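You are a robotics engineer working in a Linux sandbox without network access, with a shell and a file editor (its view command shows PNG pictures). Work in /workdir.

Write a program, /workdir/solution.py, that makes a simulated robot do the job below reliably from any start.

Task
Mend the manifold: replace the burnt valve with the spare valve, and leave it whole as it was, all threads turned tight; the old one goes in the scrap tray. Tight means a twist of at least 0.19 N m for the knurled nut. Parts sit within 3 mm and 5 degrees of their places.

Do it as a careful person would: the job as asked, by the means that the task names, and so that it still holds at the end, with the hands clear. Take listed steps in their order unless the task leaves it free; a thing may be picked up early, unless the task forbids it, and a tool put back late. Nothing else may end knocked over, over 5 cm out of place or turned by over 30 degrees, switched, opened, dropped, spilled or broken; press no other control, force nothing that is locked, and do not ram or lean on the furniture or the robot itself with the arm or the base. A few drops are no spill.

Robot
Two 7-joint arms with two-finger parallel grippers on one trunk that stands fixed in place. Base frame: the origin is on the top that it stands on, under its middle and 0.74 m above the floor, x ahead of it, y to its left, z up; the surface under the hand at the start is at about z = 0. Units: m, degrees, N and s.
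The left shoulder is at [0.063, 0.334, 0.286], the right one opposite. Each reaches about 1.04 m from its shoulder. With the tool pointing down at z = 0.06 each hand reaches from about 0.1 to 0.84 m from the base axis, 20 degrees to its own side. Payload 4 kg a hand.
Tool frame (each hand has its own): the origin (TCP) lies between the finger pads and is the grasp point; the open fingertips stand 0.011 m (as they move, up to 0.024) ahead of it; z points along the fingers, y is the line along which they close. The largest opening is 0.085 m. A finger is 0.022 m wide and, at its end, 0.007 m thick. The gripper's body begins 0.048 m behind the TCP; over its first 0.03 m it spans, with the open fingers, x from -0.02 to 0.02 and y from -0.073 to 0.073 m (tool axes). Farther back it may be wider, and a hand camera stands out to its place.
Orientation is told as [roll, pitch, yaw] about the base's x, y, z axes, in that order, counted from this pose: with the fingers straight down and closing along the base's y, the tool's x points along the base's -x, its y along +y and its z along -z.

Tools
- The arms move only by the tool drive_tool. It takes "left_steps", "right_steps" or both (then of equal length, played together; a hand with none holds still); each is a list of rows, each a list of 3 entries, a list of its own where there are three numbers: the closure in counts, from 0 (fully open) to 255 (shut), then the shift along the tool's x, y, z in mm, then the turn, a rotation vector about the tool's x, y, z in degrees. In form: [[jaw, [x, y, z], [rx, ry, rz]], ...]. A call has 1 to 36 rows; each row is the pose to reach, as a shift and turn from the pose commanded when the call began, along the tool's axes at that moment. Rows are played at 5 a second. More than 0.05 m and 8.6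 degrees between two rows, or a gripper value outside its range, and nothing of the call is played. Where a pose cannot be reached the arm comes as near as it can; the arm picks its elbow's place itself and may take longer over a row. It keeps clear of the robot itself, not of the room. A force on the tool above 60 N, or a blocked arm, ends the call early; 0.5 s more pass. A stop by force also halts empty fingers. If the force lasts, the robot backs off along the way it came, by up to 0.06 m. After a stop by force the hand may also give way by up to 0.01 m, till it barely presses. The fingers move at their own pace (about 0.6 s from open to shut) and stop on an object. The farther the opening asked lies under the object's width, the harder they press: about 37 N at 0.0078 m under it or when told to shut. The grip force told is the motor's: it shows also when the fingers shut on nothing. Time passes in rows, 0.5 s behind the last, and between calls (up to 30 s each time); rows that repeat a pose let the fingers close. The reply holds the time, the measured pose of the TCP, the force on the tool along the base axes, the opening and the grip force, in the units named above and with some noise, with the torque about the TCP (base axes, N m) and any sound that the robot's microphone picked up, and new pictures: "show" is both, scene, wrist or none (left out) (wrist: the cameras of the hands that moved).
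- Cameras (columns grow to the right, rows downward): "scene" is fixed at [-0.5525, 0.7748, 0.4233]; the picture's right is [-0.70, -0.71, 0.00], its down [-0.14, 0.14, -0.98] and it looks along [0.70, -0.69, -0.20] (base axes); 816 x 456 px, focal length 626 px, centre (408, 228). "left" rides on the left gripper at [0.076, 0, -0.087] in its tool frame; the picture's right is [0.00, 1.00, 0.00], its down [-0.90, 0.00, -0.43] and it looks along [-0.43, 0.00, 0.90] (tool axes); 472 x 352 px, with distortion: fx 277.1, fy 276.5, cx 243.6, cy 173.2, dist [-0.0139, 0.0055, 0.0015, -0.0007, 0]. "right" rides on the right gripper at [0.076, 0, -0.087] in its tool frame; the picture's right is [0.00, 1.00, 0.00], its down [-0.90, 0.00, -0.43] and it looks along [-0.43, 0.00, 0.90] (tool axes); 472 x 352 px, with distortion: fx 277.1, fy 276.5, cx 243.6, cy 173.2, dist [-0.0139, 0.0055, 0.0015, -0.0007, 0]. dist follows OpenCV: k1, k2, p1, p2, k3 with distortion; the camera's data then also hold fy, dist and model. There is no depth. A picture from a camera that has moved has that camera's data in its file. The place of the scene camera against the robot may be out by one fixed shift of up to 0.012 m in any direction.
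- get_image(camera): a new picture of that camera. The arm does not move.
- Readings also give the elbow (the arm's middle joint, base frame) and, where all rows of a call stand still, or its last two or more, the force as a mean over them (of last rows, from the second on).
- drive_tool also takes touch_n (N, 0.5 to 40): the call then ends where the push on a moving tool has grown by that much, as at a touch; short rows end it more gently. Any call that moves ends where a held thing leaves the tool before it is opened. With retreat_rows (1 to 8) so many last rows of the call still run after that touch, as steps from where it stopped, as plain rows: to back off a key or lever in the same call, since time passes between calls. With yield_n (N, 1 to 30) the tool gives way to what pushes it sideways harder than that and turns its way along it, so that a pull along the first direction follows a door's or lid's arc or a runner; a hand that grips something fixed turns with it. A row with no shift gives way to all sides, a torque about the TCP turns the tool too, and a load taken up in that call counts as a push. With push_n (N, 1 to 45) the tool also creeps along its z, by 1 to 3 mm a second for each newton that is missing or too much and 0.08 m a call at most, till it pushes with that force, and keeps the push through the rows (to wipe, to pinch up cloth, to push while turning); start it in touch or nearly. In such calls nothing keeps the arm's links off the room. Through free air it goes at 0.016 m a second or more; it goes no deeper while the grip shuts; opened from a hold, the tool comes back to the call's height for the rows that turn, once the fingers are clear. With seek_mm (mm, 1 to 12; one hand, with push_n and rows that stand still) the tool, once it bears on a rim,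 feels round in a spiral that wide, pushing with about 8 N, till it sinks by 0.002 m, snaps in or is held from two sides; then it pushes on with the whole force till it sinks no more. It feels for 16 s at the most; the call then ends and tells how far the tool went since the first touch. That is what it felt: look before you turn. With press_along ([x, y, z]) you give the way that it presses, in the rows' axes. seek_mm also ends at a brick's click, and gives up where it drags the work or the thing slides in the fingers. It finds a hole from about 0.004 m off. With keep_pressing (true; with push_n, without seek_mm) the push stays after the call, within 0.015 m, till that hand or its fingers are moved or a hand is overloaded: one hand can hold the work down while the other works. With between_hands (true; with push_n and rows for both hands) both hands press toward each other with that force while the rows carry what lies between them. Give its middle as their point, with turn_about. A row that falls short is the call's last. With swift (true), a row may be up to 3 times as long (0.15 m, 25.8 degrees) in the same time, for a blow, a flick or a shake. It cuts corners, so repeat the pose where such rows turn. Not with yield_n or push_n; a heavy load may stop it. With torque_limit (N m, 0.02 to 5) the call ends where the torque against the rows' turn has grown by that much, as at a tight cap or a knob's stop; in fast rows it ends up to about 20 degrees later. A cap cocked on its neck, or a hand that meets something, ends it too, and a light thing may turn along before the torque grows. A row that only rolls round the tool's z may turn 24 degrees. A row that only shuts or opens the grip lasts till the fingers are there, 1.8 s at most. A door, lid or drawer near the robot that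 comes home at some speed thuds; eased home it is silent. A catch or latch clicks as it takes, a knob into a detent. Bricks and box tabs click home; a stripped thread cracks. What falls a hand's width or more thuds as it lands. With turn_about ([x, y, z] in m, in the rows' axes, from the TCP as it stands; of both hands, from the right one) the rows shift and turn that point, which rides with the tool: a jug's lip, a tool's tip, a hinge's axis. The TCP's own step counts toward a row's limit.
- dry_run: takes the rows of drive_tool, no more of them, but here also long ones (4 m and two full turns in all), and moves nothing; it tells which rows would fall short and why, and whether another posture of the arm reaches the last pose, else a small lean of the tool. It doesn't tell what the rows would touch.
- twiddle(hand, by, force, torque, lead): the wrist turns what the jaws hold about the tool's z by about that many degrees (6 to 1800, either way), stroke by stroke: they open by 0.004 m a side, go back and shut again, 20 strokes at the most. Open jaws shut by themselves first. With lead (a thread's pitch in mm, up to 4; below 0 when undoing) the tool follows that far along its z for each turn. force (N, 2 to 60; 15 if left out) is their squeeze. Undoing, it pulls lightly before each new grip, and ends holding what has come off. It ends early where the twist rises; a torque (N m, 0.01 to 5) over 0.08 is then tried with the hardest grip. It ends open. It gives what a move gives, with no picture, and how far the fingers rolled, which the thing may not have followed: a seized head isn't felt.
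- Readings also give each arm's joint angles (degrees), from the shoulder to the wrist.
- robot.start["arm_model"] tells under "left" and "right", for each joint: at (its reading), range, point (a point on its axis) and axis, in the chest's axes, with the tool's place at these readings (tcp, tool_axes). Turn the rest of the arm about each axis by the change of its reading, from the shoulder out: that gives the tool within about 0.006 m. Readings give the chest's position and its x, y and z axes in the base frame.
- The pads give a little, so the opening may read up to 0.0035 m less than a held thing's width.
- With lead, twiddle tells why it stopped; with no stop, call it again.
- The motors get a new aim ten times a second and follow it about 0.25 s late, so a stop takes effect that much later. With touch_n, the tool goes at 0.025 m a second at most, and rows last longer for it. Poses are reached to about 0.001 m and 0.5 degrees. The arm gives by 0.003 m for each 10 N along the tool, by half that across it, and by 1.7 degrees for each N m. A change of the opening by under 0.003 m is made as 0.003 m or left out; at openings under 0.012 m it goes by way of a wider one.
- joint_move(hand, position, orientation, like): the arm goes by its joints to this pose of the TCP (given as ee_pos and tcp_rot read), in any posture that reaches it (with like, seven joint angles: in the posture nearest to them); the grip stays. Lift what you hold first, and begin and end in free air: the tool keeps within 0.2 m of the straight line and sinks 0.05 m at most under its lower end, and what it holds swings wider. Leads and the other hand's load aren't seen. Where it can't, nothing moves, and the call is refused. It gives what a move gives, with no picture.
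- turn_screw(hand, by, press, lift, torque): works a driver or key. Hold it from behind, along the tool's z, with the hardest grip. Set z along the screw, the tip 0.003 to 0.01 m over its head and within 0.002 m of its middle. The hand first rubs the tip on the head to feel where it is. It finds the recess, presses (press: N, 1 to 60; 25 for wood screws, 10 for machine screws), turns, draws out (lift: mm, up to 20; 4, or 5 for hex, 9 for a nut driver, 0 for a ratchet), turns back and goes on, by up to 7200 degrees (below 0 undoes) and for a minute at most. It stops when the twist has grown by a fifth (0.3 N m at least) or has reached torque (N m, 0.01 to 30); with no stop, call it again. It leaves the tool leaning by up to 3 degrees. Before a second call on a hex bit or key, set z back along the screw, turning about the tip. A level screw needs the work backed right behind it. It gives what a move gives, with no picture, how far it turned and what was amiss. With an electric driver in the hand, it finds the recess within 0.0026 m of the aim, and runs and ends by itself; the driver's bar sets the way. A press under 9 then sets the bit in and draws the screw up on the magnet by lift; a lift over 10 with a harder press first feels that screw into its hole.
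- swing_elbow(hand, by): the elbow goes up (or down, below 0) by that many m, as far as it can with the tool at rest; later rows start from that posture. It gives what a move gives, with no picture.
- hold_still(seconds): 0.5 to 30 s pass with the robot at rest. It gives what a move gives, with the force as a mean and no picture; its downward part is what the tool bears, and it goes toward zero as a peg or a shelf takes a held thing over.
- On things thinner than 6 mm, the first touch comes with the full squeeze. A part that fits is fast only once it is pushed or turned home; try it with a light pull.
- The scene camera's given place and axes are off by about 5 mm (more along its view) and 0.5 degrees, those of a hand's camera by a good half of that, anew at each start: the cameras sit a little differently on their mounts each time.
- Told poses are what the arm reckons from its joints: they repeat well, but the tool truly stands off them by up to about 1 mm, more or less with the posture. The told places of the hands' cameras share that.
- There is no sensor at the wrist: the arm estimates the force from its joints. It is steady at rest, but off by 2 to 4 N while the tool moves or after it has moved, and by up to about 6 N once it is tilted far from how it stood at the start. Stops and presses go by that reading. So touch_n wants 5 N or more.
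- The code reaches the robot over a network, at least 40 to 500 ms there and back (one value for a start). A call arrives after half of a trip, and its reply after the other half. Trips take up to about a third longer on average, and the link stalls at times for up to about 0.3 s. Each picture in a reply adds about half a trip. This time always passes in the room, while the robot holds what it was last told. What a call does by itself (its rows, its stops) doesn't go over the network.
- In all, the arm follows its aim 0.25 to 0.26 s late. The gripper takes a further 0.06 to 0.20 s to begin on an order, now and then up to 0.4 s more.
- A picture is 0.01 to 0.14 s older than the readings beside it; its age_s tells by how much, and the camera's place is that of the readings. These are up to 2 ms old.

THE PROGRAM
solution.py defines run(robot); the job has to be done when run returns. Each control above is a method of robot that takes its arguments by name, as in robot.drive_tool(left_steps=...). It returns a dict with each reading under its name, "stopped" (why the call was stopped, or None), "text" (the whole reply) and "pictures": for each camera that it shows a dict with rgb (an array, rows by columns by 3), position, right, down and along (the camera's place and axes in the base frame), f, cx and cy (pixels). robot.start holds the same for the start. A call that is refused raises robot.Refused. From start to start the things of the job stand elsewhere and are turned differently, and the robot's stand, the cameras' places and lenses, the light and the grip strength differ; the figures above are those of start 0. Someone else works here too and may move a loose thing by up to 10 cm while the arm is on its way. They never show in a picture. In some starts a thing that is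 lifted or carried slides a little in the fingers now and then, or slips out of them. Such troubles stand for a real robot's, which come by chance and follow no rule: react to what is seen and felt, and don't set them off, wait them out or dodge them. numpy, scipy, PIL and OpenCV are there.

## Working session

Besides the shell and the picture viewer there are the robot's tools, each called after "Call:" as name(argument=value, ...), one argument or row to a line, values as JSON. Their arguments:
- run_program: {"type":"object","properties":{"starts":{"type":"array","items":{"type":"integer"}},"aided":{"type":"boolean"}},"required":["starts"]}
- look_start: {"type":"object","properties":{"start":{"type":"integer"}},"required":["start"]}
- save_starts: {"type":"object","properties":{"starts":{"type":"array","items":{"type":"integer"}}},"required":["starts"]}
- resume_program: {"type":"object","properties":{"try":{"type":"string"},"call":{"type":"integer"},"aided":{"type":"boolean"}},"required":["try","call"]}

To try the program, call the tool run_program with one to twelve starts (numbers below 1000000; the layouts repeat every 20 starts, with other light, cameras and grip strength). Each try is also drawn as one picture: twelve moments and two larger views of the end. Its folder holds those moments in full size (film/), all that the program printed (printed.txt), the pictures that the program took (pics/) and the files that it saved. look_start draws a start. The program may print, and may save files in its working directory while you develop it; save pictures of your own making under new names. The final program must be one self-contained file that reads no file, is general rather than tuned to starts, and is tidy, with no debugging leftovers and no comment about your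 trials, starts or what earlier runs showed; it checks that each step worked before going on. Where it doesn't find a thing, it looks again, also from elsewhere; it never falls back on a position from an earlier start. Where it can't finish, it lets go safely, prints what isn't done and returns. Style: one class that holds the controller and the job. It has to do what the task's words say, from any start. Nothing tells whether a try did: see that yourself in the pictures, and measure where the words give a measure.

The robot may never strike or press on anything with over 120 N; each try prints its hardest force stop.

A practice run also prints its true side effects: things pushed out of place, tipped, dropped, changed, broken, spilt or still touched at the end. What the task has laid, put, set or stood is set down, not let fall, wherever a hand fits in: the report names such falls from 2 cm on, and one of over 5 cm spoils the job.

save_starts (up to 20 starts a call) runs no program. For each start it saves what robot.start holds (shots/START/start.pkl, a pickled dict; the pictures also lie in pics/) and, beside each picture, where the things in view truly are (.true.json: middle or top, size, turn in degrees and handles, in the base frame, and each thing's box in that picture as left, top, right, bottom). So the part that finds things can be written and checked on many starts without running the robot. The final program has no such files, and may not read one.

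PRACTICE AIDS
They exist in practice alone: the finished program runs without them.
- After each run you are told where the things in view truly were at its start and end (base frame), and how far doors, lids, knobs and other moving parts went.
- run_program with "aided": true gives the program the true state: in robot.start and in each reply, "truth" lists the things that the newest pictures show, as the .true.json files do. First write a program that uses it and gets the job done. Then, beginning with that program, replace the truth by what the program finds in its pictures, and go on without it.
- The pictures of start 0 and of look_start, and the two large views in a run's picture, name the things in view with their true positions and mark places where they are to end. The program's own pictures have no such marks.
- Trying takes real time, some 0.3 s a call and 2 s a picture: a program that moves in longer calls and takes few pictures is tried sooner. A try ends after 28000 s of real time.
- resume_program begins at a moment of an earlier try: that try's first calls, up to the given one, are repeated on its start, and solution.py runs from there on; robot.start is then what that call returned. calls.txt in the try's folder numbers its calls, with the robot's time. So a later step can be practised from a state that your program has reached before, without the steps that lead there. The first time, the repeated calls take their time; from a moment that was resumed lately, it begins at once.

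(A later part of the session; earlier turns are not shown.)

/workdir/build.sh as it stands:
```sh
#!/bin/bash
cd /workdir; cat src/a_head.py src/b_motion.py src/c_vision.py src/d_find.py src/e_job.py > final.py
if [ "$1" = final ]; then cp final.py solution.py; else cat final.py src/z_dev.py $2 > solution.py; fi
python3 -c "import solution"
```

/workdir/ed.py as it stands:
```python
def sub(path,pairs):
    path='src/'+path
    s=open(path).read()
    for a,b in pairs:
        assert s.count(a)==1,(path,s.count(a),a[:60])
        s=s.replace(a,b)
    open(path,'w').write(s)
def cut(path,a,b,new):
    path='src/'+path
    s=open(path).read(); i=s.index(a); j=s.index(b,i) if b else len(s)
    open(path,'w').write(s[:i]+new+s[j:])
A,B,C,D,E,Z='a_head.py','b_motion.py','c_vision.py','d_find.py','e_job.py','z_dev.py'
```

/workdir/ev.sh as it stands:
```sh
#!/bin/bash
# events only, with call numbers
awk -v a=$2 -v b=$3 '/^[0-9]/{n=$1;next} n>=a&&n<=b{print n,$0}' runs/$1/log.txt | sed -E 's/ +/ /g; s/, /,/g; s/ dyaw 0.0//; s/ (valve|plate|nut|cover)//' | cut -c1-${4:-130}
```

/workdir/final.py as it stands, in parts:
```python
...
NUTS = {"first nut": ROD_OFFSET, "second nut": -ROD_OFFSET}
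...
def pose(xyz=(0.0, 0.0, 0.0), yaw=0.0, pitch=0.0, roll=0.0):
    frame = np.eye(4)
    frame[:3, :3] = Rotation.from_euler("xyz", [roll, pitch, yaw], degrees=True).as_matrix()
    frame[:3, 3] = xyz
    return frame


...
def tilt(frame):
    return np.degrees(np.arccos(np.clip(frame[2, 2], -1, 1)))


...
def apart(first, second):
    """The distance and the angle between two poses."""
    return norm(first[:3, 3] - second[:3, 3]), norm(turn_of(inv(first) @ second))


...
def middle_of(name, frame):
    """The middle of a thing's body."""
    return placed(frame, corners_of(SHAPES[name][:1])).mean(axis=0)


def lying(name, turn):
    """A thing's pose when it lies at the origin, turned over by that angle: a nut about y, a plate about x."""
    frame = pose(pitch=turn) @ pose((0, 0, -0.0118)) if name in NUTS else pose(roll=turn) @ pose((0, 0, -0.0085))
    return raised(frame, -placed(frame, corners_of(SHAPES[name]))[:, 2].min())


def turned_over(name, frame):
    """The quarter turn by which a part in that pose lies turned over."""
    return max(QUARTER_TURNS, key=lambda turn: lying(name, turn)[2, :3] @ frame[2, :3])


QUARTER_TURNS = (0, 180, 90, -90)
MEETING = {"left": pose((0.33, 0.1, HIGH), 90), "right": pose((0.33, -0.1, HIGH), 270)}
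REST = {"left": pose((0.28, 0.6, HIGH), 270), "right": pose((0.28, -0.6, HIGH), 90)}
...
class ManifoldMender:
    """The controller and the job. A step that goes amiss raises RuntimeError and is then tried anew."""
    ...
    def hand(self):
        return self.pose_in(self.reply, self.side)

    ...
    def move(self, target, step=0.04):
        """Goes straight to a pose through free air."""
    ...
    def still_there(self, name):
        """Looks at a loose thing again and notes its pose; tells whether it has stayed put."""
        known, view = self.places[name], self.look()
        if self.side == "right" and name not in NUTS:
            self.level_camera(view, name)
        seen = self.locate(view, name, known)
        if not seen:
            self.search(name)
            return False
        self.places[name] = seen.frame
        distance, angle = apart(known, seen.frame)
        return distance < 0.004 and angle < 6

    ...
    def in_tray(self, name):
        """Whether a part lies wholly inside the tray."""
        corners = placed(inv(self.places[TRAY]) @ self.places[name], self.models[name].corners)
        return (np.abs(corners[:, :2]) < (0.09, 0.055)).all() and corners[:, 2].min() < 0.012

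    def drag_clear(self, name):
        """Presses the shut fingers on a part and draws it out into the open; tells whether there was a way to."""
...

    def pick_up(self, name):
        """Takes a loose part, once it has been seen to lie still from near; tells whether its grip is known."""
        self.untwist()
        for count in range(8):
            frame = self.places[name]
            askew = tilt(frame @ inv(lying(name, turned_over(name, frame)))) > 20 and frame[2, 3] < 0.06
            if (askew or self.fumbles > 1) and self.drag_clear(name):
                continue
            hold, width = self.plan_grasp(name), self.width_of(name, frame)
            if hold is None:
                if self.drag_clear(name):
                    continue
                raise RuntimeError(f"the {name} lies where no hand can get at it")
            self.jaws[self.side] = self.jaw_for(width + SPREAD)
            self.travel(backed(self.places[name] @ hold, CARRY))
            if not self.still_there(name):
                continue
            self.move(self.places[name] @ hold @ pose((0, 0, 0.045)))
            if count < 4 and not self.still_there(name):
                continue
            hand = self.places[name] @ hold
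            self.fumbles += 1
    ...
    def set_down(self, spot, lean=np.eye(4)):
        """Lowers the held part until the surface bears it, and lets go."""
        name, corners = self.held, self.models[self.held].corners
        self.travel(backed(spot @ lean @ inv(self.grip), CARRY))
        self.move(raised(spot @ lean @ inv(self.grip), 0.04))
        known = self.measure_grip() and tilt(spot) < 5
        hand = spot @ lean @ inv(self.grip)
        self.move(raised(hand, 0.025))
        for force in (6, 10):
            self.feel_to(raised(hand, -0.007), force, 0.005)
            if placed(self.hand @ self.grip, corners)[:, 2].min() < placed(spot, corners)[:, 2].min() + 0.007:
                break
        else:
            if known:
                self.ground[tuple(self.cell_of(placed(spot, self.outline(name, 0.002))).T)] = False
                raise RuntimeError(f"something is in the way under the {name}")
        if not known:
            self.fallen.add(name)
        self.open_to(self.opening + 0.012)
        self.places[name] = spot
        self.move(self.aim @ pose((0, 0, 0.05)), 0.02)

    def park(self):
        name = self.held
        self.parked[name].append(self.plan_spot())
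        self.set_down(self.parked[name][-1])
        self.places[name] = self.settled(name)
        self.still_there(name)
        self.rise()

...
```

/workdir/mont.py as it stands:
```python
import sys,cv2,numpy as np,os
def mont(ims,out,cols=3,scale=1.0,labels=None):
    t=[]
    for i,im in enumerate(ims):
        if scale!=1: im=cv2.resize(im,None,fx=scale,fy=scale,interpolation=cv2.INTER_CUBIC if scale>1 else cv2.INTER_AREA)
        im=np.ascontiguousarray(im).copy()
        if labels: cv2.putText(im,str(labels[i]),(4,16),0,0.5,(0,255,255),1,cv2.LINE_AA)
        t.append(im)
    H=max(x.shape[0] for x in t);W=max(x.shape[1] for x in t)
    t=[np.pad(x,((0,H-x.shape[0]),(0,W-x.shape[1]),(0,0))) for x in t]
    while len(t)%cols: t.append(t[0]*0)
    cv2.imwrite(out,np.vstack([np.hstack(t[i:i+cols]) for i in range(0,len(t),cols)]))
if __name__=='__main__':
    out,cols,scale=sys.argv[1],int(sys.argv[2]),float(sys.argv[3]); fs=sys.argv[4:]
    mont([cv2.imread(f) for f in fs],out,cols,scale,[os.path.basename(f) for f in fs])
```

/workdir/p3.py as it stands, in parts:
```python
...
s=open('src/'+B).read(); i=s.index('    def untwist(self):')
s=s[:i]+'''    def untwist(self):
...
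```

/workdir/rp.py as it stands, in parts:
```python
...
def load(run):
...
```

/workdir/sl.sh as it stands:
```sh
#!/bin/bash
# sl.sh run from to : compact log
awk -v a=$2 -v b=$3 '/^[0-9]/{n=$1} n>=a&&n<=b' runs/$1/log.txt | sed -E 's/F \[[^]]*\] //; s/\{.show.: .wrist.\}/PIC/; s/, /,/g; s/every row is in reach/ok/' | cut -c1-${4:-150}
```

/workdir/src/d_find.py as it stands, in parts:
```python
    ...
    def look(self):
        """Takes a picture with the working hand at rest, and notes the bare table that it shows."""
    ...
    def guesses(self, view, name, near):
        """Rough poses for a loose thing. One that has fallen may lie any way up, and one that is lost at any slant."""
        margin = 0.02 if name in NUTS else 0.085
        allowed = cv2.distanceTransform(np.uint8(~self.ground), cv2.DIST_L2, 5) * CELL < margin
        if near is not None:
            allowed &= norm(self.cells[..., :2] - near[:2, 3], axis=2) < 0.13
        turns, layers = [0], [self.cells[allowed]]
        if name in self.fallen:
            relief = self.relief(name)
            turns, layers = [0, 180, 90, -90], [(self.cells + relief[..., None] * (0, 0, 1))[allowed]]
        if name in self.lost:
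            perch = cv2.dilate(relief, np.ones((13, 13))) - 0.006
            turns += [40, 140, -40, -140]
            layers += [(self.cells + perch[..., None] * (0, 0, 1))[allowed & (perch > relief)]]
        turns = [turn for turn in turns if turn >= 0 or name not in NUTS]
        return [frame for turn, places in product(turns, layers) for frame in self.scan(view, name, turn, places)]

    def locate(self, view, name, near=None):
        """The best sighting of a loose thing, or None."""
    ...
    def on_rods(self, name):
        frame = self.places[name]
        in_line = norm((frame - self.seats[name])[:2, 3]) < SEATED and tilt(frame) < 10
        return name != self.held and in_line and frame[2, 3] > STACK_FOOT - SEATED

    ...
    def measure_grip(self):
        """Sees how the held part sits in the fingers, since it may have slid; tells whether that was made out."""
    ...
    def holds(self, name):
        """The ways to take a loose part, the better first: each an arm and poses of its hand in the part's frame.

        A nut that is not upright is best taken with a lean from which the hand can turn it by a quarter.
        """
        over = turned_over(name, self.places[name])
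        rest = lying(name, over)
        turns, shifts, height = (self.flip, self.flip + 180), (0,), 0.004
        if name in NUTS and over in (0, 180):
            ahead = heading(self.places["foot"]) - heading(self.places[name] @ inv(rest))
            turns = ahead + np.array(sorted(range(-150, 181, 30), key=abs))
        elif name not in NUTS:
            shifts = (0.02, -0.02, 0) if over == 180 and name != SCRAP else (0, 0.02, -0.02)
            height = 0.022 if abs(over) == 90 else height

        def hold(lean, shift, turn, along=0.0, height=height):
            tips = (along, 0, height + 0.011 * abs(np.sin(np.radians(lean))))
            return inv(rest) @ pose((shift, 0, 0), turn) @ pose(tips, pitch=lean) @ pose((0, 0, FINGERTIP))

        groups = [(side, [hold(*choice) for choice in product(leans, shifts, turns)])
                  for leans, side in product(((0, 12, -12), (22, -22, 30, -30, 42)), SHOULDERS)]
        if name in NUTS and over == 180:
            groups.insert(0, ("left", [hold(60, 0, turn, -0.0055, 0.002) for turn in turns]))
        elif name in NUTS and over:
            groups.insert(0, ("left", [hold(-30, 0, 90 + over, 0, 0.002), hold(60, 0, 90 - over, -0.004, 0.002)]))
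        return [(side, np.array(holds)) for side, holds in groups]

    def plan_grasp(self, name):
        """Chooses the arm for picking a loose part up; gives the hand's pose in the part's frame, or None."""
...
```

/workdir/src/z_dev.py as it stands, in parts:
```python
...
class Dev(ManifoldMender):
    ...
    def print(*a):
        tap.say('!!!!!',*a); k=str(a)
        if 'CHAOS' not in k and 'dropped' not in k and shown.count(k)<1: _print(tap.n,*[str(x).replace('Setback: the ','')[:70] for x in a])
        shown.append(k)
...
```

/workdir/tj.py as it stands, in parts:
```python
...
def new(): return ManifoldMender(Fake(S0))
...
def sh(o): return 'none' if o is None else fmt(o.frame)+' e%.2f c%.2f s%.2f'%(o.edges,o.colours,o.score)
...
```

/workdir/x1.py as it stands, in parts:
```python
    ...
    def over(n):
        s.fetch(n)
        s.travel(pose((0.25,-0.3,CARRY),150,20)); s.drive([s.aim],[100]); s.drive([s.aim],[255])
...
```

```bash
cd /workdir && for r in runs/030_*; do echo $r; grep -h CHAOS $r/log.txt | cut -c13-120; done; ./ev.sh 030_start147 335 420 130 | uniq | head -30
```

```text
runs/030_start124
first nut [28.0, -2.0, 146.0] -> [([29.0, 1.0, 126.0], 13, 0), ([-27.0, 0.0, 120.0], 0, 0)]
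feed plate [-1.0, -1.0, 137.0] -> [([6.0, 0.0, 71.0], 0, 0)]
burnt valve [1.0, -2.0, 151.0] -> [([9.0, -96.0, 19.0], -4, 153)]
grey valve [0.0, -0.0, 148.0] -> [([-10.0, 0.0, 37.0], 0, 0), ([-9.0, -1.0, 88.0], 0, 0)]
end cover [4.0, 2.0, 133.0] -> [([35.0, 142.0, 8.0], 37, 0)]
runs/030_start126
grey valve [1.0, 2.0, 134.0] -> [([-10.0, 0.0, 37.0], 0, 0), ([-9.0, 0.0, 88.0], 0, 0)]
feed plate [2.0, 2.0, 143.0] -> [([99.0, 148.0, 9.0], 27, 180)]
spare valve [-1.0, 2.0, 138.0] -> [([-108.0, 187.0, 9.0], 47, 180)]
runs/030_start129
burnt valve [2.0, -1.0, 147.0] -> [([-11.0, 0.0, 54.0], 0, 0)]
spare valve [2.0, -0.0, 137.0] -> [([-11.0, 0.0, 54.0], 0, 0)]
feed plate [-0.0, 1.0, 148.0] -> [([6.0, 0.0, 71.0], 0, 0)]
grey valve [2.0, -1.0, 147.0] -> [([-11.0, 0.0, 37.0], 0, 0), ([-11.0, 0.0, 88.0], 0, 0)]
end cover [-2.0, -1.0, 148.0] -> [([-1.0, 1.0, 104.0], 0, 0)]
first nut [27.0, 0.0, 133.0] -> [([28.0, 0.0, 126.0], -121, 0), ([4.0, -144.0, 9.0], 105, 0)]
second nut [-30.0, -3.0, 136.0] -> [([28.0, 0.0, 120.0], -155, 0), ([-225.0, 818.0, -711.0], -72, 92)]
runs/030_start141
end cover [-5.0, -1.0, 145.0] -> [([0.0, 1.0, 104.0], 0, 0)]
burnt valve [1.0, -1.0, 141.0] -> [([-10.0, -0.0, 54.0], -1, 0)]
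spare valve [1.0, 1.0, 142.0] -> [([-10.0, -0.0, 54.0], 0, 0)]
feed plate [-3.0, -2.0, 148.0] -> [([-39.0, -197.0, 9.0], 22, 180)]
grey valve [1.0, -2.0, 146.0] -> [([-11.0, -0.0, 37.0], 0, 0), ([-45.0, -187.0, 9.0], 5, 180)]
first nut [28.0, -0.0, 143.0] -> [([4.0, 83.0, 9.0], 44, 180), ([-66.0, -141.0, 9.0], -136, 0)]
runs/030_start142
second nut [-29.0, 0.0, 153.0] -> [([0.0, 133.0, 9.0], -105, 0), ([-28.0, 0.0, 126.0], -116, 0)]
end cover [1.0, -1.0, 155.0] -> [([0.0, 1.0, 104.0], 1, 0)]
grey valve [-3.0, -0.0, 141.0] -> [([-11.0, 1.0, 37.0], 1, 0), ([-11.0, 1.0, 88.0], 1, 0)]
spare valve [2.0, 2.0, 143.0] -> [([-11.0, 1.0, 54.0], 1, 0)]
feed plate [-0.0, 2.0, 144.0] -> [([92.0, 200.0, 9.0], -47, 180)]
runs/030_start143
first nut [27.0, 0.0, 133.0] -> [([29.0, 15.0, 125.0], 169, 90), ([-28.0, 0.0, 120.0], 0, 0)]
grey valve [0.0, -2.0, 138.0] -> [([-11.0, 0.0, 37.0], 0, 0), ([-10.0, 1.0, 88.0], 0, 0)]
feed plate [-5.0, -0.0, 135.0] -> [([25.0, -65.0, 13.0], 2, 168)]
burnt valve [-4.0, 1.0, 152.0] -> [([-20.0, 104.0, 9.0], -19, 180)]
runs/030_start147
second nut [-28.0, -1.0, 142.0] -> [([-225.0, -13.0, 9.0], -140, 0), ([-28.0, -1.0, 126.0], 12, 0)]
end cover [-0.0, -3.0, 142.0] -> [([-19.0, -80.0, 8.0], 1, 180)]
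burnt valve [1.0, 1.0, 147.0] -> [([-10.0, -0.0, 54.0], 0, 0)]
feed plate [-2.0, 3.0, 138.0] -> [([-70.0, 108.0, 18.0], 27, 31)]
grey valve [2.0, -0.0, 139.0] -> [([-11.0, -0.0, 37.0], 0, 0), ([-11.0, -1.0, 88.0], 0, 0)]
runs/030_start157
second nut [-24.0, -2.0, 135.0] -> [([-180.0, -123.0, 9.0], 76, 0), ([10.0, -172.0, 11.0], -15, 44)]
end cover [-1.0, -1.0, 134.0] -> [([-1.0, 0.0, 104.0], 0, 0)]
spare valve [-1.0, -2.0, 148.0] -> [([-11.0, 0.0, 54.0], 0, 0)]
feed plate [1.0, -3.0, 140.0] -> [([58.0, -171.0, 9.0], -58, 0)]
grey valve [-0.0, 0.0, 130.0] -> [([-11.0, 0.0, 37.0], 0, 0), ([-11.0, 0.0, 88.0], 0, 0)]
335 LOC first [251.7,-274.3,0.0] y-0.0 t0.0 e1.00 c1.00 ERR [-0.3,0.7,-0.5] ttilt 0
340 GRIP first [-0.9,0.6,-25.4] y-0.0 t1.5 n7 e0.91 c0.80 ERR [-0.7,-0.1,0.7] ttilt 0
343 GRIP first [-0.3,-0.3,-26.5] y0.0 t0.4 n12 e0.91 c1.00 ERR [0.3,0.9,0.3] ttilt 1
366 RODS first [0.6,0.2,-1.1] y0.0 t0.0 n3 e1.00 c1.00 ERR [-0.6,0.7,-0.6] ttilt 0
366 ===== screw_on second
367 GRASP second left [0.0,0.0,26.5] y89.9 t0.0
369 LOC second [98.0,-132.4,13.4] y25.3 t90.0 e0.71 c0.96 ERR [-2.3,-0.8,2.4] ttilt 44
370 GRASP second left [-13.1,0.0,11.8] y-0.0 t90.0
372 LOC second [101.0,-115.9,13.4] y-50.6 t90.0 e0.82 c1.00 ERR [-1.6,5.6,2.4] ttilt 44
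373 GRASP second left [-13.6,-0.0,23.0] y180.0 t60.0
377 LOC second [107.1,-138.2,13.4] y81.0 t90.0 e0.74 c1.00 ERR [0.5,-1.8,2.4] ttilt 44
378 GRASP second left [-13.1,0.0,11.8] y-0.0 t90.0
380 LOC second [121.0,-132.7,13.4] y149.5 t90.0 e0.76 c1.00 ERR [5.6,-0.4,2.4] ttilt 44
381 GRASP second left [-13.1,0.0,11.8] y-0.0 t90.0
383 LOC second [108.0,-139.4,13.4] y82.2 t90.0 e0.79 c1.00 ERR [1.2,-3.0,2.4] ttilt 44
384 GRASP second left [-13.1,0.0,11.8] y-0.0 t90.0
386 LOC second [118.6,-134.9,13.4] y135.3 t90.0 e0.77 c1.00 ERR [4.6,-0.9,2.4] ttilt 44
387 GRASP second left [-13.1,0.0,11.8] y-0.0 t90.0
389 LOC second [105.4,-138.9,13.4] y71.4 t90.0 e0.79 c1.00 ERR [0.1,-2.8,2.4] ttilt 44
390 GRASP second left [-13.6,-0.0,23.0] y180.0 t60.0
392 LOC second none
393 LOC second none
394 LOC second [118.7,-130.9,13.4] y-156.1 t90.0 e0.86 c0.88 ERR [2.9,-6.4,2.4] ttilt 44
394 !!!!! Setback: the second does not lie still.
396 LOC second none
397 LOC second [119.2,-131.0,13.4] y-151.5 t90.0 e0.78 c0.83 ERR [3.7,-7.0,2.4] ttilt 44
400 LOC second none
403 LOC second none
406 LOC second [117.9,-116.7,13.4] y-129.2 t90.0 e0.81 c1.00 ERR [4.5,4.7,2.4] ttilt 44
410 LOC second none
```

```bash
cd /workdir && ./ev.sh 030_start141 485 575 130 | uniq | head -24; echo; ./ev.sh 030_start126 520 610 130 | uniq | grep -v none | head -20
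```

```text
486 RODS first none n14 e0.74 c0.00 
487 LOC first [156.3,-47.7,16.9] y-0.0 t180.0 e0.84 c1.00 ERR [-0.7,-0.7,-0.6] ttilt 180
488 LOC first [176.3,-63.4,13.4] y170.3 t90.0 e0.78 c0.94 ERR [10.9,-14.9,4.4] ttilt 180
491 LOC first none
494 LOC first [156.7,-48.0,16.9] y-0.0 t180.0 e0.94 c1.00 ERR [-0.3,-1.0,-0.6] ttilt 180
495 GRASP first left [-0.0,0.0,-9.6] y-30.3 t180.0
497 LOC first [156.8,-47.2,16.9] y-0.0 t180.0 e0.85 c1.00 ERR [-0.2,-0.2,-0.6] ttilt 180
499 LOC first [156.1,-47.8,16.9] y-0.0 t180.0 e0.75 c0.94 ERR [-0.9,-0.8,-0.6] ttilt 180
503 !!!!! Setback: the first slipped out of the fingers.
507 LOC first [156.1,-131.6,13.4] y-38.3 t90.0 e0.71 c1.00 ERR [-1.3,1.2,2.4] ttilt 44
508 LOC first [183.6,-140.9,13.4] y-179.2 t90.0 e0.81 c0.94 ERR [11.1,-3.0,2.4] ttilt 44
511 LOC first none
514 LOC first none
517 LOC first [165.6,-152.6,13.4] y92.5 t90.0 e0.72 c1.00 ERR [1.3,-6.1,2.4] ttilt 44
521 LOC first none
522 GRASP first left [-13.1,0.0,11.8] y-0.0 t90.0
524 LOC first none
525 LOC first [169.3,-126.0,13.4] y-107.9 t90.0 e0.70 c0.94 ERR [2.7,3.9,2.4] ttilt 44
526 LOC first [183.6,-141.2,13.4] y179.5 t90.0 e0.81 c0.98 ERR [11.1,-3.2,2.4] ttilt 44
529 LOC first none
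532 LOC first none
535 LOC first [172.9,-150.1,13.4] y127.9 t90.0 e0.73 c1.00 ERR [3.7,-5.4,2.4] ttilt 44
539 LOC first none
540 GRASP first left [-13.1,0.0,11.8] y-0.0 t90.0

520 LOC first [73.4,-157.2,0.0] y-0.0 t0.0 e0.80 c0.81 ERR [-2.6,-4.2,-2.5] ttilt 44
525 GRASP first left [0.0,0.0,26.5] y90.2 t0.0
564 !!!!! Setback: the first was not found.
577 LOC first [81.9,-146.1,13.4] y-119.4 t90.0 e0.78 c0.98 ERR [1.7,-0.5,2.4] ttilt 44
582 GRASP first left [-13.1,0.0,11.8] y-0.0 t90.0
584 LOC first [87.5,-155.4,13.4] y-177.6 t90.0 e0.76 c1.00 ERR [3.0,-2.8,2.4] ttilt 44
585 GRASP first left [-13.1,0.0,11.8] y-0.0 t90.0
587 LOC first [78.6,-143.9,13.4] y-108.3 t90.0 e0.76 c1.00 ERR [-0.1,1.0,2.4] ttilt 44
588 GRASP first left [-13.1,0.0,11.8] y180.0 t90.0
590 LOC first [83.6,-164.9,13.4] y137.4 t90.0 e0.70 c1.00 ERR [1.3,-6.2,2.4] ttilt 44
591 GRASP first left [-13.1,0.0,11.8] y-0.0 t90.0
593 LOC first [87.0,-153.9,13.4] y-168.7 t90.0 e0.74 c1.00 ERR [2.6,-2.5,2.4] ttilt 44
594 GRASP first left [-13.1,0.0,11.8] y-0.0 t90.0
596 LOC first [82.8,-166.0,13.4] y132.7 t90.0 e0.80 c1.00 ERR [1.1,-6.7,2.4] ttilt 44
597 GRASP first left [-13.1,0.0,11.8] y-0.0 t90.0
599 LOC first [86.8,-152.9,13.4] y-163.9 t90.0 e0.77 c1.00 ERR [2.6,-2.3,2.4] ttilt 44
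600 GRASP first left [-13.1,0.0,11.8] y-0.0 t90.0
602 LOC first [77.1,-143.5,13.4] y-101.8 t90.0 e0.79 c1.00 ERR [-0.6,1.2,2.4] ttilt 44
603 GRASP first left [-13.1,0.0,11.8] y180.0 t90.0
605 LOC first [85.4,-163.3,13.4] y147.6 t90.0 e0.71 c1.00 ERR [2.2,-5.8,2.4] ttilt 44
```

```bash
cd /workdir && grep -n "QUARTER_TURNS\|turned_over" src/*.py | cut -c1-170; cat > e5.py <<'EOF'
exec(open('ed.py').read())
sub(A,[('''    """The quarter turn by which a part in that pose lies turned over."""
    return max(QUARTER_TURNS, key=lambda turn: lying(name, turn)[2, :3] @ frame[2, :3])
''','''    """The turn, of those on which it can rest, by which a part in that pose lies turned over."""
    return max(rests_of(name), key=lambda turn: lying(name, turn)[2, :3] @ frame[2, :3])
'''),
('''def turned_over(''','''def rests_of(name):
    """The turns on which a part can rest; a nut also rests aslant, on its hub and its rim."""
    return [0, 180, 90, -90] + [45] * (name in NUTS)


def turned_over('''),
('QUARTER_TURNS = (0, 180, 90, -90)\n','')])
sub(D,[('turns, layers = [0, 180, 90, -90], [','turns, layers = rests_of(name), ['),
('''        elif name in NUTS and over:
''','''        elif name in NUTS and over == 45:
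            groups.insert(0, ("left", [hold(-22, 0, 180), hold(22, 0, 0), hold(0, 0, 180)]))
        elif name in NUTS and over:
'''),
('A nut that is not upright is best taken with a lean from which the hand can turn it by a quarter.',
 'A nut that is not upright is best taken with a lean from which the hand can turn it towards upright.')])
sub(E,[('''                if self.drag_clear(name):
                    continue
                raise RuntimeError(f"the {name} lies where no hand can get at it")
''','''                if self.drag_clear(name) or self.make_room(name):
                    continue
                raise RuntimeError(f"the {name} lies where no hand can get at it")
'''),
('''    def pick_up(self''','''    def make_room(self, name):
        """Moves a loose neighbour away from a part that is hemmed in; tells whether there was one to move."""
        gaps = {other: apart(self.places[other], self.places[name])[0] for other in self.seats
                if other != name and not self.on_rods(other) and not self.in_tray(other)}
        for other in sorted(gaps, key=gaps.get):
            if gaps[other] < 0.13 and self.plan_grasp(other) is not None:
                self.pick_up(other)
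                self.park()
                return True
        return False

    def pick_up(self''')])
EOF
python3 e5.py && ./build.sh && cat > t5.py <<'EOF'
exec(open('tj.py').read())
import time
from rp import load
for run,lo,hi in (('030_start147',369,397),('030_start141',486,540),('030_start126',577,600)):
    L=load(run); v=new(); v.fallen.add('first nut')
    for i in range(1,hi):
        r=L[i][2]
        if not(isinstance(r,dict) and r['pictures']): continue
        if i>40 and i<lo: continue
        side=list(r['pictures'])[0]; v.side=side; v.reply=r; v.drive=lambda *a,**k:None
        w=v.look()
        if i<lo: continue
        tr=[t for t in r['truth'] if t['name']=='knurled nut' and t['tilt']>0]
        if not tr: continue
        t=tr[0]; t0=time.time()
        o=v.locate(w,'first nut',pose((*t['centre'][:2],0.2)))
        print(run[-3:],i,'z%.2f'%w.hand[2,3],sh(o),t['tilt'],round(time.time()-t0,1))
EOF
python3 t5.py
```

```text
src/a_head.py:167:def turned_over(name, frame):
src/a_head.py:169:    return max(QUARTER_TURNS, key=lambda turn: lying(name, turn)[2, :3] @ frame[2, :3])
src/a_head.py:172:QUARTER_TURNS = (0, 180, 90, -90)
src/d_find.py:319:        over = turned_over(name, self.places[name])
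src/e_job.py:9:        return 0.0165 if abs(turned_over(name, frame)) == 90 else 0.042
src/e_job.py:42:            askew = tilt(frame @ inv(lying(name, turned_over(name, frame)))) > 20 and frame[2, 3] < 0.06
src/e_job.py:161:        if name in NUTS and turned_over(name, frame) in (0, 180):
src/e_job.py:162:            return pose((*frame[:2, 3], 0)) @ lying(name, turned_over(name, frame))
147 369 z0.18 [104.6, -134.2, 4.9] y48.9 t45.0 e0.96 c1.00 s1.56 44 1.4
147 372 z0.18 [101.5, -133.0, 4.9] y38.9 t45.0 e0.95 c0.91 s1.47 44 1.1
147 377 z0.18 [105.5, -132.9, 4.9] y41.7 t45.0 e0.96 c1.00 s1.57 44 1.0
147 380 z0.18 [104.7, -134.3, 4.9] y47.5 t45.0 e0.96 c0.97 s1.53 44 0.9
147 383 z0.18 [105.7, -131.9, 4.9] y45.6 t45.0 e1.00 c1.00 s1.50 44 1.0
147 386 z0.18 [104.2, -134.0, 4.9] y44.6 t45.0 e0.94 c1.00 s1.54 44 1.2
147 389 z0.18 [105.7, -132.9, 4.9] y46.8 t45.0 e1.00 c1.00 s1.54 44 1.0
147 392 z0.18 [106.1, -131.3, 4.9] y63.7 t45.0 e0.95 c1.00 s1.45 44 1.1
147 393 z0.18 [106.8, -131.7, 4.9] y67.3 t45.0 e0.95 c1.00 s1.45 44 1.0
147 394 z0.36 [118.7, -130.9, 13.4] y-156.1 t90.0 e0.86 c0.88 s1.30 44 0.9
147 396 z0.18 [104.9, -130.7, 4.9] y56.3 t45.0 e0.95 c1.00 s1.45 44 1.1
141 486 z0.18 [152.6, -47.5, 16.9] y-0.0 t180.0 e0.86 c1.00 s1.45 180 1.5
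141 487 z0.18 [152.6, -47.5, 16.9] y-0.0 t180.0 e0.88 c1.00 s1.47 180 1.4
141 488 z0.36 [153.3, -63.9, 13.4] y32.9 t90.0 e0.78 c0.98 s1.34 180 1.4
141 491 z0.36 none 180 0.0
141 494 z0.36 [152.3, -48.4, 16.9] y-0.0 t180.0 e0.94 c1.00 s1.57 180 1.5
141 497 z0.18 [155.4, -45.6, 16.9] y-0.0 t180.0 e0.85 c1.00 s1.46 180 1.7
141 499 z0.07 none 180 1.3
141 507 z0.18 [156.8, -133.4, 4.9] y-41.6 t45.0 e0.91 c1.00 s1.51 44 1.0
141 508 z0.36 [182.9, -137.9, 13.4] y176.3 t90.0 e0.83 c1.00 s1.43 44 1.0
141 511 z0.36 none 44 0.0
141 514 z0.36 none 44 0.0
141 517 z0.36 [155.4, -133.8, 4.9] y-40.5 t45.0 e1.00 c1.00 s1.50 44 1.0
141 521 z0.36 none 44 0.0
141 524 z0.18 [159.2, -135.4, 4.9] y-42.3 t45.0 e1.00 c1.00 s1.50 44 0.8
141 525 z0.18 [158.9, -135.7, 4.9] y-39.1 t45.0 e1.00 c1.00 s1.50 44 0.8
141 526 z0.36 [182.7, -137.5, 13.4] y175.9 t90.0 e0.80 c1.00 s1.39 44 1.0
141 529 z0.36 none 44 0.0
141 532 z0.36 none 44 0.0
141 535 z0.36 [157.2, -131.9, 4.9] y-56.1 t45.0 e1.00 c1.00 s1.50 44 0.9
141 539 z0.36 none 44 0.0
126 577 z0.36 [84.1, -155.3, 4.9] y-137.1 t45.0 e0.94 c0.97 s1.52 44 1.9
126 581 z0.36 none 44 0.0
126 584 z0.18 [79.8, -145.6, 4.9] y-133.4 t45.0 e0.94 c1.00 s1.55 44 2.1
126 587 z0.18 [83.8, -147.6, 4.9] y-134.5 t45.0 e0.96 c1.00 s1.55 44 2.0
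126 590 z0.18 [80.8, -153.7, 4.9] y-130.6 t45.0 e1.00 c1.00 s1.50 44 1.0
126 593 z0.18 [84.9, -151.3, 4.9] y-137.6 t45.0 e1.00 c1.00 s1.54 44 1.0
126 596 z0.18 [83.8, -147.4, 4.9] y-138.3 t45.0 e0.94 c1.00 s1.54 44 0.9
126 599 z0.18 [84.7, -151.5, 4.9] y-137.8 t45.0 e1.00 c1.00 s1.51 44 0.9
```

```bash
cd /workdir && cat > e5.py <<'EOF'
exec(open('ed.py').read())
sub(D,[('return distance < 0.004 and angle < 6','return distance < 0.004 and angle < (12 if name in NUTS else 6)')])
EOF
python3 e5.py; cp x6.py x7.py; cat >> x7.py <<'EOF'
SEED=3; PN=0.0; PP=0.3
_rest=ManifoldMender.best_rest; _park=ManifoldMender.park
def rest45(s):
    return lying(s.held,45) if s.held in NUTS and not s.parked[s.held] else _rest(s)
def park45(s):
    n=s.held; first=n in NUTS and not s.parked[n]
    if first: s.fallen.add(n)
    _park(s)
    if first: s.places[n]=pose((*middle_of(n,s.places[n])[:2],0))
Dev.best_rest=rest45; Dev.park=park45
EOF
./build.sh dev x7.py && awk 'length>120' final.py
```

```text
(no output)
```

Call:
run_program(
  starts=[126,129,141,142,143,147],
  aided=true,
)

```text
start 126: the program ran to its end; ended at 1152 s after 537 calls; force stops 0; side effects: none; picture: runs/031_start126/film.png
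truly, at the start (base frame, m): grey valve middle [0.24, -0.111, 0.037], turned -90.0 degrees; spare valve middle [0.189, -0.26, 0.009], turned 149.0 degrees; feed plate middle [0.24, -0.094, 0.07], turned -90.0 degrees; grey valve middle [0.24, -0.111, 0.087], turned -90.0 degrees; end cover middle [0.24, -0.1, 0.104], turned -90.0 degrees; knurled nut middle [0.24, -0.072, 0.12], turned -90.0 degrees; knurled nut middle [0.24, -0.128, 0.12], turned -90.0 degrees; burnt valve middle [0.24, -0.111, 0.053], turned -90.0 degrees; scrap tray top [0.27, 0.15, 0.004], turned -90.0 degrees; valve leaflet middle [0.505, -0.026, 0.133], turned -73.0 degrees; scrap tray middle [0.27, 0.15, 0.015], turned -90.0 degrees
truly, at the end (base frame, m): grey valve middle [0.24, -0.111, 0.037], turned -90.0 degrees; spare valve middle [0.24, -0.111, 0.053], turned -89.0 degrees; feed plate middle [0.24, -0.094, 0.07], turned -90.0 degrees; grey valve middle [0.24, -0.111, 0.087], turned -90.0 degrees; end cover middle [0.24, -0.1, 0.104], turned -90.0 degrees; knurled nut middle [0.24, -0.072, 0.12], turned 61.0 degrees; knurled nut middle [0.24, -0.128, 0.12], turned -94.0 degrees; burnt valve middle [0.269, 0.143, 0.013], turned -90.0 degrees; scrap tray top [0.269, 0.143, 0.004], turned -90.0 degrees; valve leaflet middle [0.505, -0.026, 0.133], turned -73.0 degrees; scrap tray middle [0.269, 0.143, 0.015], turned -90.0 degrees
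468 Setback: something is in the way under the second nut.
537 The manifold is mended.

start 129: the program ran to its end; ended at 1127 s after 471 calls; force stops 0; side effects: none; picture: runs/031_start129/film.png
truly, at the start (base frame, m): grey valve middle [0.19, -0.161, 0.037], turned -90.0 degrees; spare valve middle [0.234, -0.307, 0.009], turned -39.0 degrees; feed plate middle [0.19, -0.144, 0.07], turned -90.0 degrees; grey valve middle [0.19, -0.161, 0.087], turned -90.0 degrees; end cover middle [0.19, -0.15, 0.104], turned -90.0 degrees; knurled nut middle [0.19, -0.122, 0.12], turned -90.0 degrees; knurled nut middle [0.19, -0.178, 0.12], turned -90.0 degrees; burnt valve middle [0.19, -0.161, 0.053], turned -90.0 degrees; scrap tray top [0.22, 0.1, 0.004], turned -90.0 degrees; valve leaflet middle [0.55, -0.141, 0.133], turned -96.0 degrees
truly, at the end (base frame, m): grey valve middle [0.19, -0.161, 0.037], turned -90.0 degrees; spare valve middle [0.19, -0.161, 0.053], turned -90.0 degrees; feed plate middle [0.19, -0.144, 0.07], turned -91.0 degrees; grey valve middle [0.189, -0.161, 0.087], turned -90.0 degrees; end cover middle [0.19, -0.151, 0.104], turned -90.0 degrees; knurled nut middle [0.19, -0.122, 0.12], turned -12.0 degrees; knurled nut middle [0.19, -0.178, 0.12], turned -71.0 degrees; burnt valve middle [0.222, 0.098, 0.013], turned 90.0 degrees; scrap tray top [0.22, 0.1, 0.004], turned -90.0 degrees; scrap tray middle [0.22, 0.1, 0.015], turned -90.0 degrees; valve leaflet middle [0.55, -0.141, 0.133], turned -96.0 degrees
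471 The manifold is mended.

start 141: the program ran to its end; ended at 1845 s after 746 calls; force stops 0; side effects: none; picture: runs/031_start141/film.png
truly, at the start (base frame, m): grey valve middle [0.24, -0.06, 0.037], turned -90.0 degrees; spare valve middle [0.233, -0.268, 0.009], turned 7.0 degrees; feed plate middle [0.24, -0.044, 0.07], turned -90.0 degrees; grey valve middle [0.24, -0.061, 0.087], turned -90.0 degrees; end cover middle [0.24, -0.05, 0.104], turned -90.0 degrees; knurled nut middle [0.24, -0.022, 0.12], turned -90.0 degrees; knurled nut middle [0.24, -0.078, 0.12], turned -90.0 degrees; burnt valve middle [0.24, -0.06, 0.053], turned -90.0 degrees; scrap tray top [0.27, 0.2, 0.004], turned -90.0 degrees; scrap tray middle [0.27, 0.2, 0.015], turned -90.0 degrees; valve leaflet middle [0.586, -0.107, 0.133], turned -81.0 degrees
truly, at the end (base frame, m): grey valve middle [0.24, -0.06, 0.037], turned -91.0 degrees; spare valve middle [0.239, -0.061, 0.053], turned -90.0 degrees; feed plate middle [0.241, -0.045, 0.07], turned -90.0 degrees; grey valve middle [0.24, -0.061, 0.087], turned -90.0 degrees; end cover middle [0.24, -0.051, 0.104], turned -90.0 degrees; knurled nut middle [0.24, -0.022, 0.12], turned 95.0 degrees; knurled nut middle [0.24, -0.078, 0.12], turned -65.0 degrees; burnt valve middle [0.27, 0.201, 0.013], turned -90.0 degrees; scrap tray top [0.27, 0.2, 0.004], turned -90.0 degrees; scrap tray middle [0.27, 0.2, 0.015], turned -90.0 degrees; valve leaflet middle [0.586, -0.107, 0.133], turned -81.0 degrees
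548 second nut slipped out of the fingers.
746 The manifold is mended.

start 142: the program ran to its end; ended at 1315 s after 574 calls; force stops 0; side effects: none; picture: runs/031_start142/film.png
truly, at the start (base frame, m): grey valve middle [0.24, -0.161, 0.037], turned -90.0 degrees; spare valve middle [0.224, -0.343, 0.009], turned -28.0 degrees; feed plate middle [0.24, -0.144, 0.07], turned -90.0 degrees; grey valve middle [0.24, -0.161, 0.087], turned -90.0 degrees; end cover middle [0.24, -0.15, 0.104], turned -90.0 degrees; knurled nut middle [0.24, -0.122, 0.12], turned -90.0 degrees; knurled nut middle [0.24, -0.178, 0.12], turned -90.0 degrees; burnt valve middle [0.24, -0.161, 0.053], turned -90.0 degrees; valve leaflet middle [0.533, -0.007, 0.133], turned -91.0 degrees
truly, at the end (base frame, m): grey valve middle [0.24, -0.161, 0.037], turned -90.0 degrees; spare valve middle [0.24, -0.161, 0.053], turned -90.0 degrees; feed plate middle [0.239, -0.145, 0.07], turned -90.0 degrees; grey valve middle [0.239, -0.161, 0.087], turned -90.0 degrees; end cover middle [0.239, -0.151, 0.104], turned -90.0 degrees; knurled nut middle [0.24, -0.122, 0.12], turned 57.0 degrees; knurled nut middle [0.24, -0.178, 0.12], turned -96.0 degrees; burnt valve middle [0.27, 0.099, 0.013], turned -90.0 degrees; scrap tray top [0.27, 0.1, 0.004], turned -90.0 degrees; scrap tray middle [0.27, 0.1, 0.015], turned -90.0 degrees; valve leaflet middle [0.533, -0.007, 0.133], turned -91.0 degrees
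574 The manifold is mended.

start 143: the program ran to its end; ended at 1118 s after 526 calls; force stops 0; side effects: none; picture: runs/031_start143/film.png
truly, at the start (base frame, m): grey valve middle [0.19, -0.061, 0.037], turned -90.0 degrees; spare valve middle [0.288, -0.257, 0.009], turned -108.0 degrees; feed plate middle [0.19, -0.044, 0.07], turned -90.0 degrees; grey valve middle [0.19, -0.061, 0.087], turned -90.0 degrees; end cover middle [0.19, -0.05, 0.104], turned -90.0 degrees; knurled nut middle [0.19, -0.022, 0.12], turned -90.0 degrees; knurled nut middle [0.19, -0.078, 0.12], turned -90.0 degrees; burnt valve middle [0.19, -0.061, 0.053], turned -90.0 degrees; scrap tray top [0.22, 0.2, 0.004], turned -90.0 degrees; valve leaflet middle [0.473, 0.071, 0.133], turned -86.0 degrees; scrap tray middle [0.22, 0.2, 0.015], turned -90.0 degrees
truly, at the end (base frame, m): grey valve middle [0.19, -0.061, 0.037], turned -90.0 degrees; spare valve middle [0.19, -0.06, 0.054], turned -89.0 degrees; feed plate middle [0.19, -0.045, 0.071], turned -89.0 degrees; grey valve middle [-0.053, -0.173, 0.009], turned 120.0 degrees; end cover middle [0.285, -0.245, 0.008], turned -91.0 degrees; knurled nut middle [0.299, -0.133, 0.012], turned 148.0 degrees; knurled nut middle [0.106, -0.227, 0.011], turned -78.0 degrees; burnt valve middle [0.228, 0.188, 0.013], turned 90.0 degrees; scrap tray top [0.22, 0.2, 0.004], turned -90.0 degrees
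259 end cover slipped out of the fingers.
354 Setback: something is in the way under the grey valve.
526 Not done: fitting the grey valve, fitting the end cover, screwing on t

start 147: the program ran to its end; ended at 1146 s after 492 calls; force stops 0; side effects: none; picture: runs/031_start147/film.png
truly, at the start (base frame, m): grey valve middle [0.24, -0.061, 0.037], turned -90.0 degrees; spare valve middle [0.143, -0.213, 0.009], turned 22.0 degrees; feed plate middle [0.24, -0.044, 0.07], turned -90.0 degrees; grey valve middle [0.24, -0.061, 0.087], turned -90.0 degrees; end cover middle [0.24, -0.05, 0.104], turned -90.0 degrees; knurled nut middle [0.24, -0.022, 0.12], turned -90.0 degrees; knurled nut middle [0.24, -0.078, 0.12], turned -90.0 degrees; burnt valve middle [0.24, -0.061, 0.053], turned -90.0 degrees; scrap tray top [0.27, 0.2, 0.004], turned -90.0 degrees; valve leaflet middle [0.575, -0.088, 0.133], turned -85.0 degrees; scrap tray middle [0.27, 0.2, 0.015], turned -90.0 degrees
truly, at the end (base frame, m): grey valve middle [0.24, -0.061, 0.037], turned -90.0 degrees; spare valve middle [0.24, -0.061, 0.053], turned -90.0 degrees; feed plate middle [0.24, -0.045, 0.07], turned -90.0 degrees; grey valve middle [0.24, -0.061, 0.087], turned -90.0 degrees; end cover middle [0.24, -0.051, 0.104], turned -90.0 degrees; knurled nut middle [0.24, -0.022, 0.12], turned -51.0 degrees; knurled nut middle [0.24, -0.078, 0.12], turned -120.0 degrees; burnt valve middle [0.269, 0.2, 0.013], turned -90.0 degrees; scrap tray top [0.27, 0.2, 0.004], turned -90.0 degrees; valve leaflet middle [0.575, -0.088, 0.133], turned -85.0 degrees; scrap tray middle [0.27, 0.2, 0.015], turned -90.0 degrees
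492 The manifold is mended.
```

```bash
cd /workdir && grep -h CHAOS runs/031_start143/log.txt | cut -c13-120; ./ev.sh 031_start143 318 420 130 | uniq | head -36; ./sl.sh 031_start143 349 356 150; echo; ./ev.sh 031_start126 440 475 130 | uniq | head -24
```

```text
end cover [-1.0, -2.0, 130.0] -> [([0.0, 0.0, 104.0], -1, 0)]
spare valve [-1.0, -1.0, 132.0] -> [([-10.0, 0.0, 54.0], 0, 0)]
feed plate [-0.0, 1.0, 151.0] -> [([-24.0, 94.0, 9.0], 40, 0)]
grey valve [3.0, 1.0, 150.0] -> [([-11.0, 0.0, 37.0], -1, 0), ([-92.0, 181.0, 9.0], 21, 180)]
318 LOC grey none
321 LOC grey [5.5,-137.3,17.7] y-67.6 t180.0 e0.99 c0.98 ERR [-0.5,-3.0,0.2] dyaw -179.6 ttilt 180
322 GRASP grey left [20.0,0.0,-8.8] y-180.0 t180.0
324 LOC grey [5.9,-134.3,17.7] y-67.6 t180.0 e0.99 c0.99 ERR [-0.1,-0.1,0.2] dyaw -179.6 ttilt 180
326 LOC grey [5.6,-134.0,17.7] y-67.5 t180.0 e1.00 c0.98 ERR [-0.4,0.3,0.2] dyaw -179.5 ttilt 180
331 GRIP grey [-19.8,-0.6,-7.9] y-180.0 t179.5 n1 e0.98 c0.99 ERR [0.9,0.4,0.9] dyaw -179.4 ttilt 180
336 GRIP grey [-21.1,-0.1,-7.6] y-179.9 t179.4 n1 e0.98 c0.94 ERR [0.5,0.7,1.0] dyaw -164.6 ttilt 92
345 SPOT grey [380.0,-258.0,0.0] y90.5 t0.0
351 GRIP grey [15.6,-2.6,-15.0] y0.4 t0.3 n4 e0.94 c0.98 ERR [3.1,-5.8,10.8] dyaw -0.1 ttilt 0
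354 !!!!! Setback: something is in the way under the grey.
356 SPOT grey [300.0,-2.0,0.0] y90.5 t0.0
362 GRIP grey [15.3,-2.5,-15.3] y0.4 t0.7 n1 e0.93 c0.98 ERR [2.8,-6.1,10.6] dyaw -0.2 ttilt 1
365 !!!!! Setback: something is in the way under the grey.
367 SPOT grey [-100.0,-162.0,0.0] y0.5 t0.0
375 GRIP grey [17.1,-2.6,-14.9] y0.4 t0.6 n1 e0.95 c0.90 ERR [-4.9,-3.0,10.7] dyaw 0.4 ttilt 0
378 !!!!! Setback: something is in the way under the grey.
380 SPOT grey [-100.0,-114.0,0.0] y90.5 t0.0
383 GRIP grey [15.7,-2.5,-15.0] y0.3 t0.8 n1 e0.97 c0.99 ERR [2.4,-6.2,11.1] dyaw 0.4 ttilt 0
386 !!!!! Setback: something is in the way under the grey.
388 SPOT grey [412.0,-226.0,0.0] y150.5 t0.0
395 GRIP grey [15.1,-1.3,-15.0] y0.4 t0.8 n1 e0.91 c0.99 ERR [6.3,-1.8,10.9] dyaw 0.5 ttilt 0
398 !!!!! Setback: something is in the way under the grey.
400 SPOT grey [300.0,-2.0,0.0] y90.5 t0.0
406 GRIP grey [15.4,-2.7,-14.8] y0.3 t1.0 n1 e0.99 c0.99 ERR [2.8,-6.0,11.3] dyaw -0.2 ttilt 0
409 !!!!! Setback: something is in the way under the grey.
411 SPOT grey [-100.0,-162.0,0.0] y0.5 t0.0
418 GRIP grey [16.9,-2.7,-19.8] y0.3 t4.1 n1 e0.96 c0.88 ERR [-4.8,-2.8,10.8] dyaw 0.5 ttilt 3
349 drive r 3 821.1 [0.3795,-0.2796,0.0681] [0.3,0.5,90.5] o 0.042 q [20,27,14,128,-13,27,-85]   
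350 drive r 1 822.1 [0.3806,-0.278,0.0671] [0.4,0.0,90.6] o 0.042 q [19,27,13,128,-13,26,-85]   
351 drive r 1 823.1 [0.3806,-0.278,0.0673] [0.3,0.0,90.5] o 0.042 q [19,27,13,128,-13,26,-85] PIC  
   GRIP grey valve [15.6,-2.6,-15.0] y0.4 t0.3 n4 e0.94 c0.98 ERR [3.1,-5.8,10.8] dyaw -0.1 ttilt 0
352 drive r 1 824.6 [0.3777,-0.2728,0.0403] [0.4,-0.5,90.0] o 0.042 q [17,31,10,129,-16,21,-83]   
353 drive r 7 826.4 [0.3779,-0.2727,0.0259] [0.4,-0.3,90.0] o 0.042 q [16,34,9,130,-17,18,-82] {'touch_n': 6} stopped in row 5 (right hand): the force
354 drive r 4 827.7 [0.3781,-0.2728,0.0258] [0.4,-0.4,90.0] o 0.042 q [16,34,9,130,-17,18,-82] {'touch_n': 10} stopped in row 3 (right hand): the forc
!!!!! Setback: something is in the way under the grey valve.
355 drive r 11 830.9 [0.3779,-0.2737,0.1796] [0.4,-0.5,90.0] o 0.042 q [25,12,19,120,-6,49,-93]   
356 dry right ok
   SPOT grey valve [300.0,-2.0,0.0] y90.5 t0.0

443 LOC second [70.7,-174.3,13.4] y61.6 t90.0 e0.86 c1.00 ERR [-0.2,-1.8,-0.6] ttilt 90
446 GRASP second left [-13.6,-0.0,23.0] y180.0 t60.0
449 LOC second [71.0,-173.8,13.4] y59.5 t90.0 e1.00 c1.00 ERR [0.3,-1.5,-0.6] ttilt 90
451 LOC second [70.3,-174.2,13.4] y59.3 t90.0 e0.93 c1.00 ERR [-0.4,-1.9,-0.6] ttilt 90
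456 GRIP second [11.7,0.1,-23.2] y-0.4 t59.3 n1 e0.94 c1.00 ERR [0.7,-1.3,-0.2] ttilt 90
461 SPOT second [332.0,366.0,0.0] y-120.0 t0.0
465 GRIP second [10.7,-0.0,-20.3] y-0.4 t67.6 n27 e0.78 c1.00 ERR [-0.6,-1.6,0.5] ttilt 1
468 !!!!! Setback: something is in the way under the second.
475 SPOT second [380.0,398.0,0.0] y-120.0 t0.0
```

```bash
cd /workdir && cat > e5.py <<'EOF'
exec(open('ed.py').read())
sub(E,[('known = self.measure_grip() and tilt(spot) < 5\n','known = self.measure_grip() and tilt(spot) < 5 and self.side == "left"\n')])
EOF
python3 e5.py; cp x6.py x8.py; echo "SEED=5; PN=0.25; PP=0.3" >> x8.py; ./build.sh dev x8.py; cat > rs.sh <<'EOF'
#!/bin/bash
# drops and outcome per run
for r in runs/$1_*; do echo "$r $(grep -c CHAOS $r/log.txt) drops: $(grep '!!!!!' $r/log.txt | tail -1 | cut -c7-70)"; done
EOF
chmod +x rs.sh
```

```text
(no output)
```

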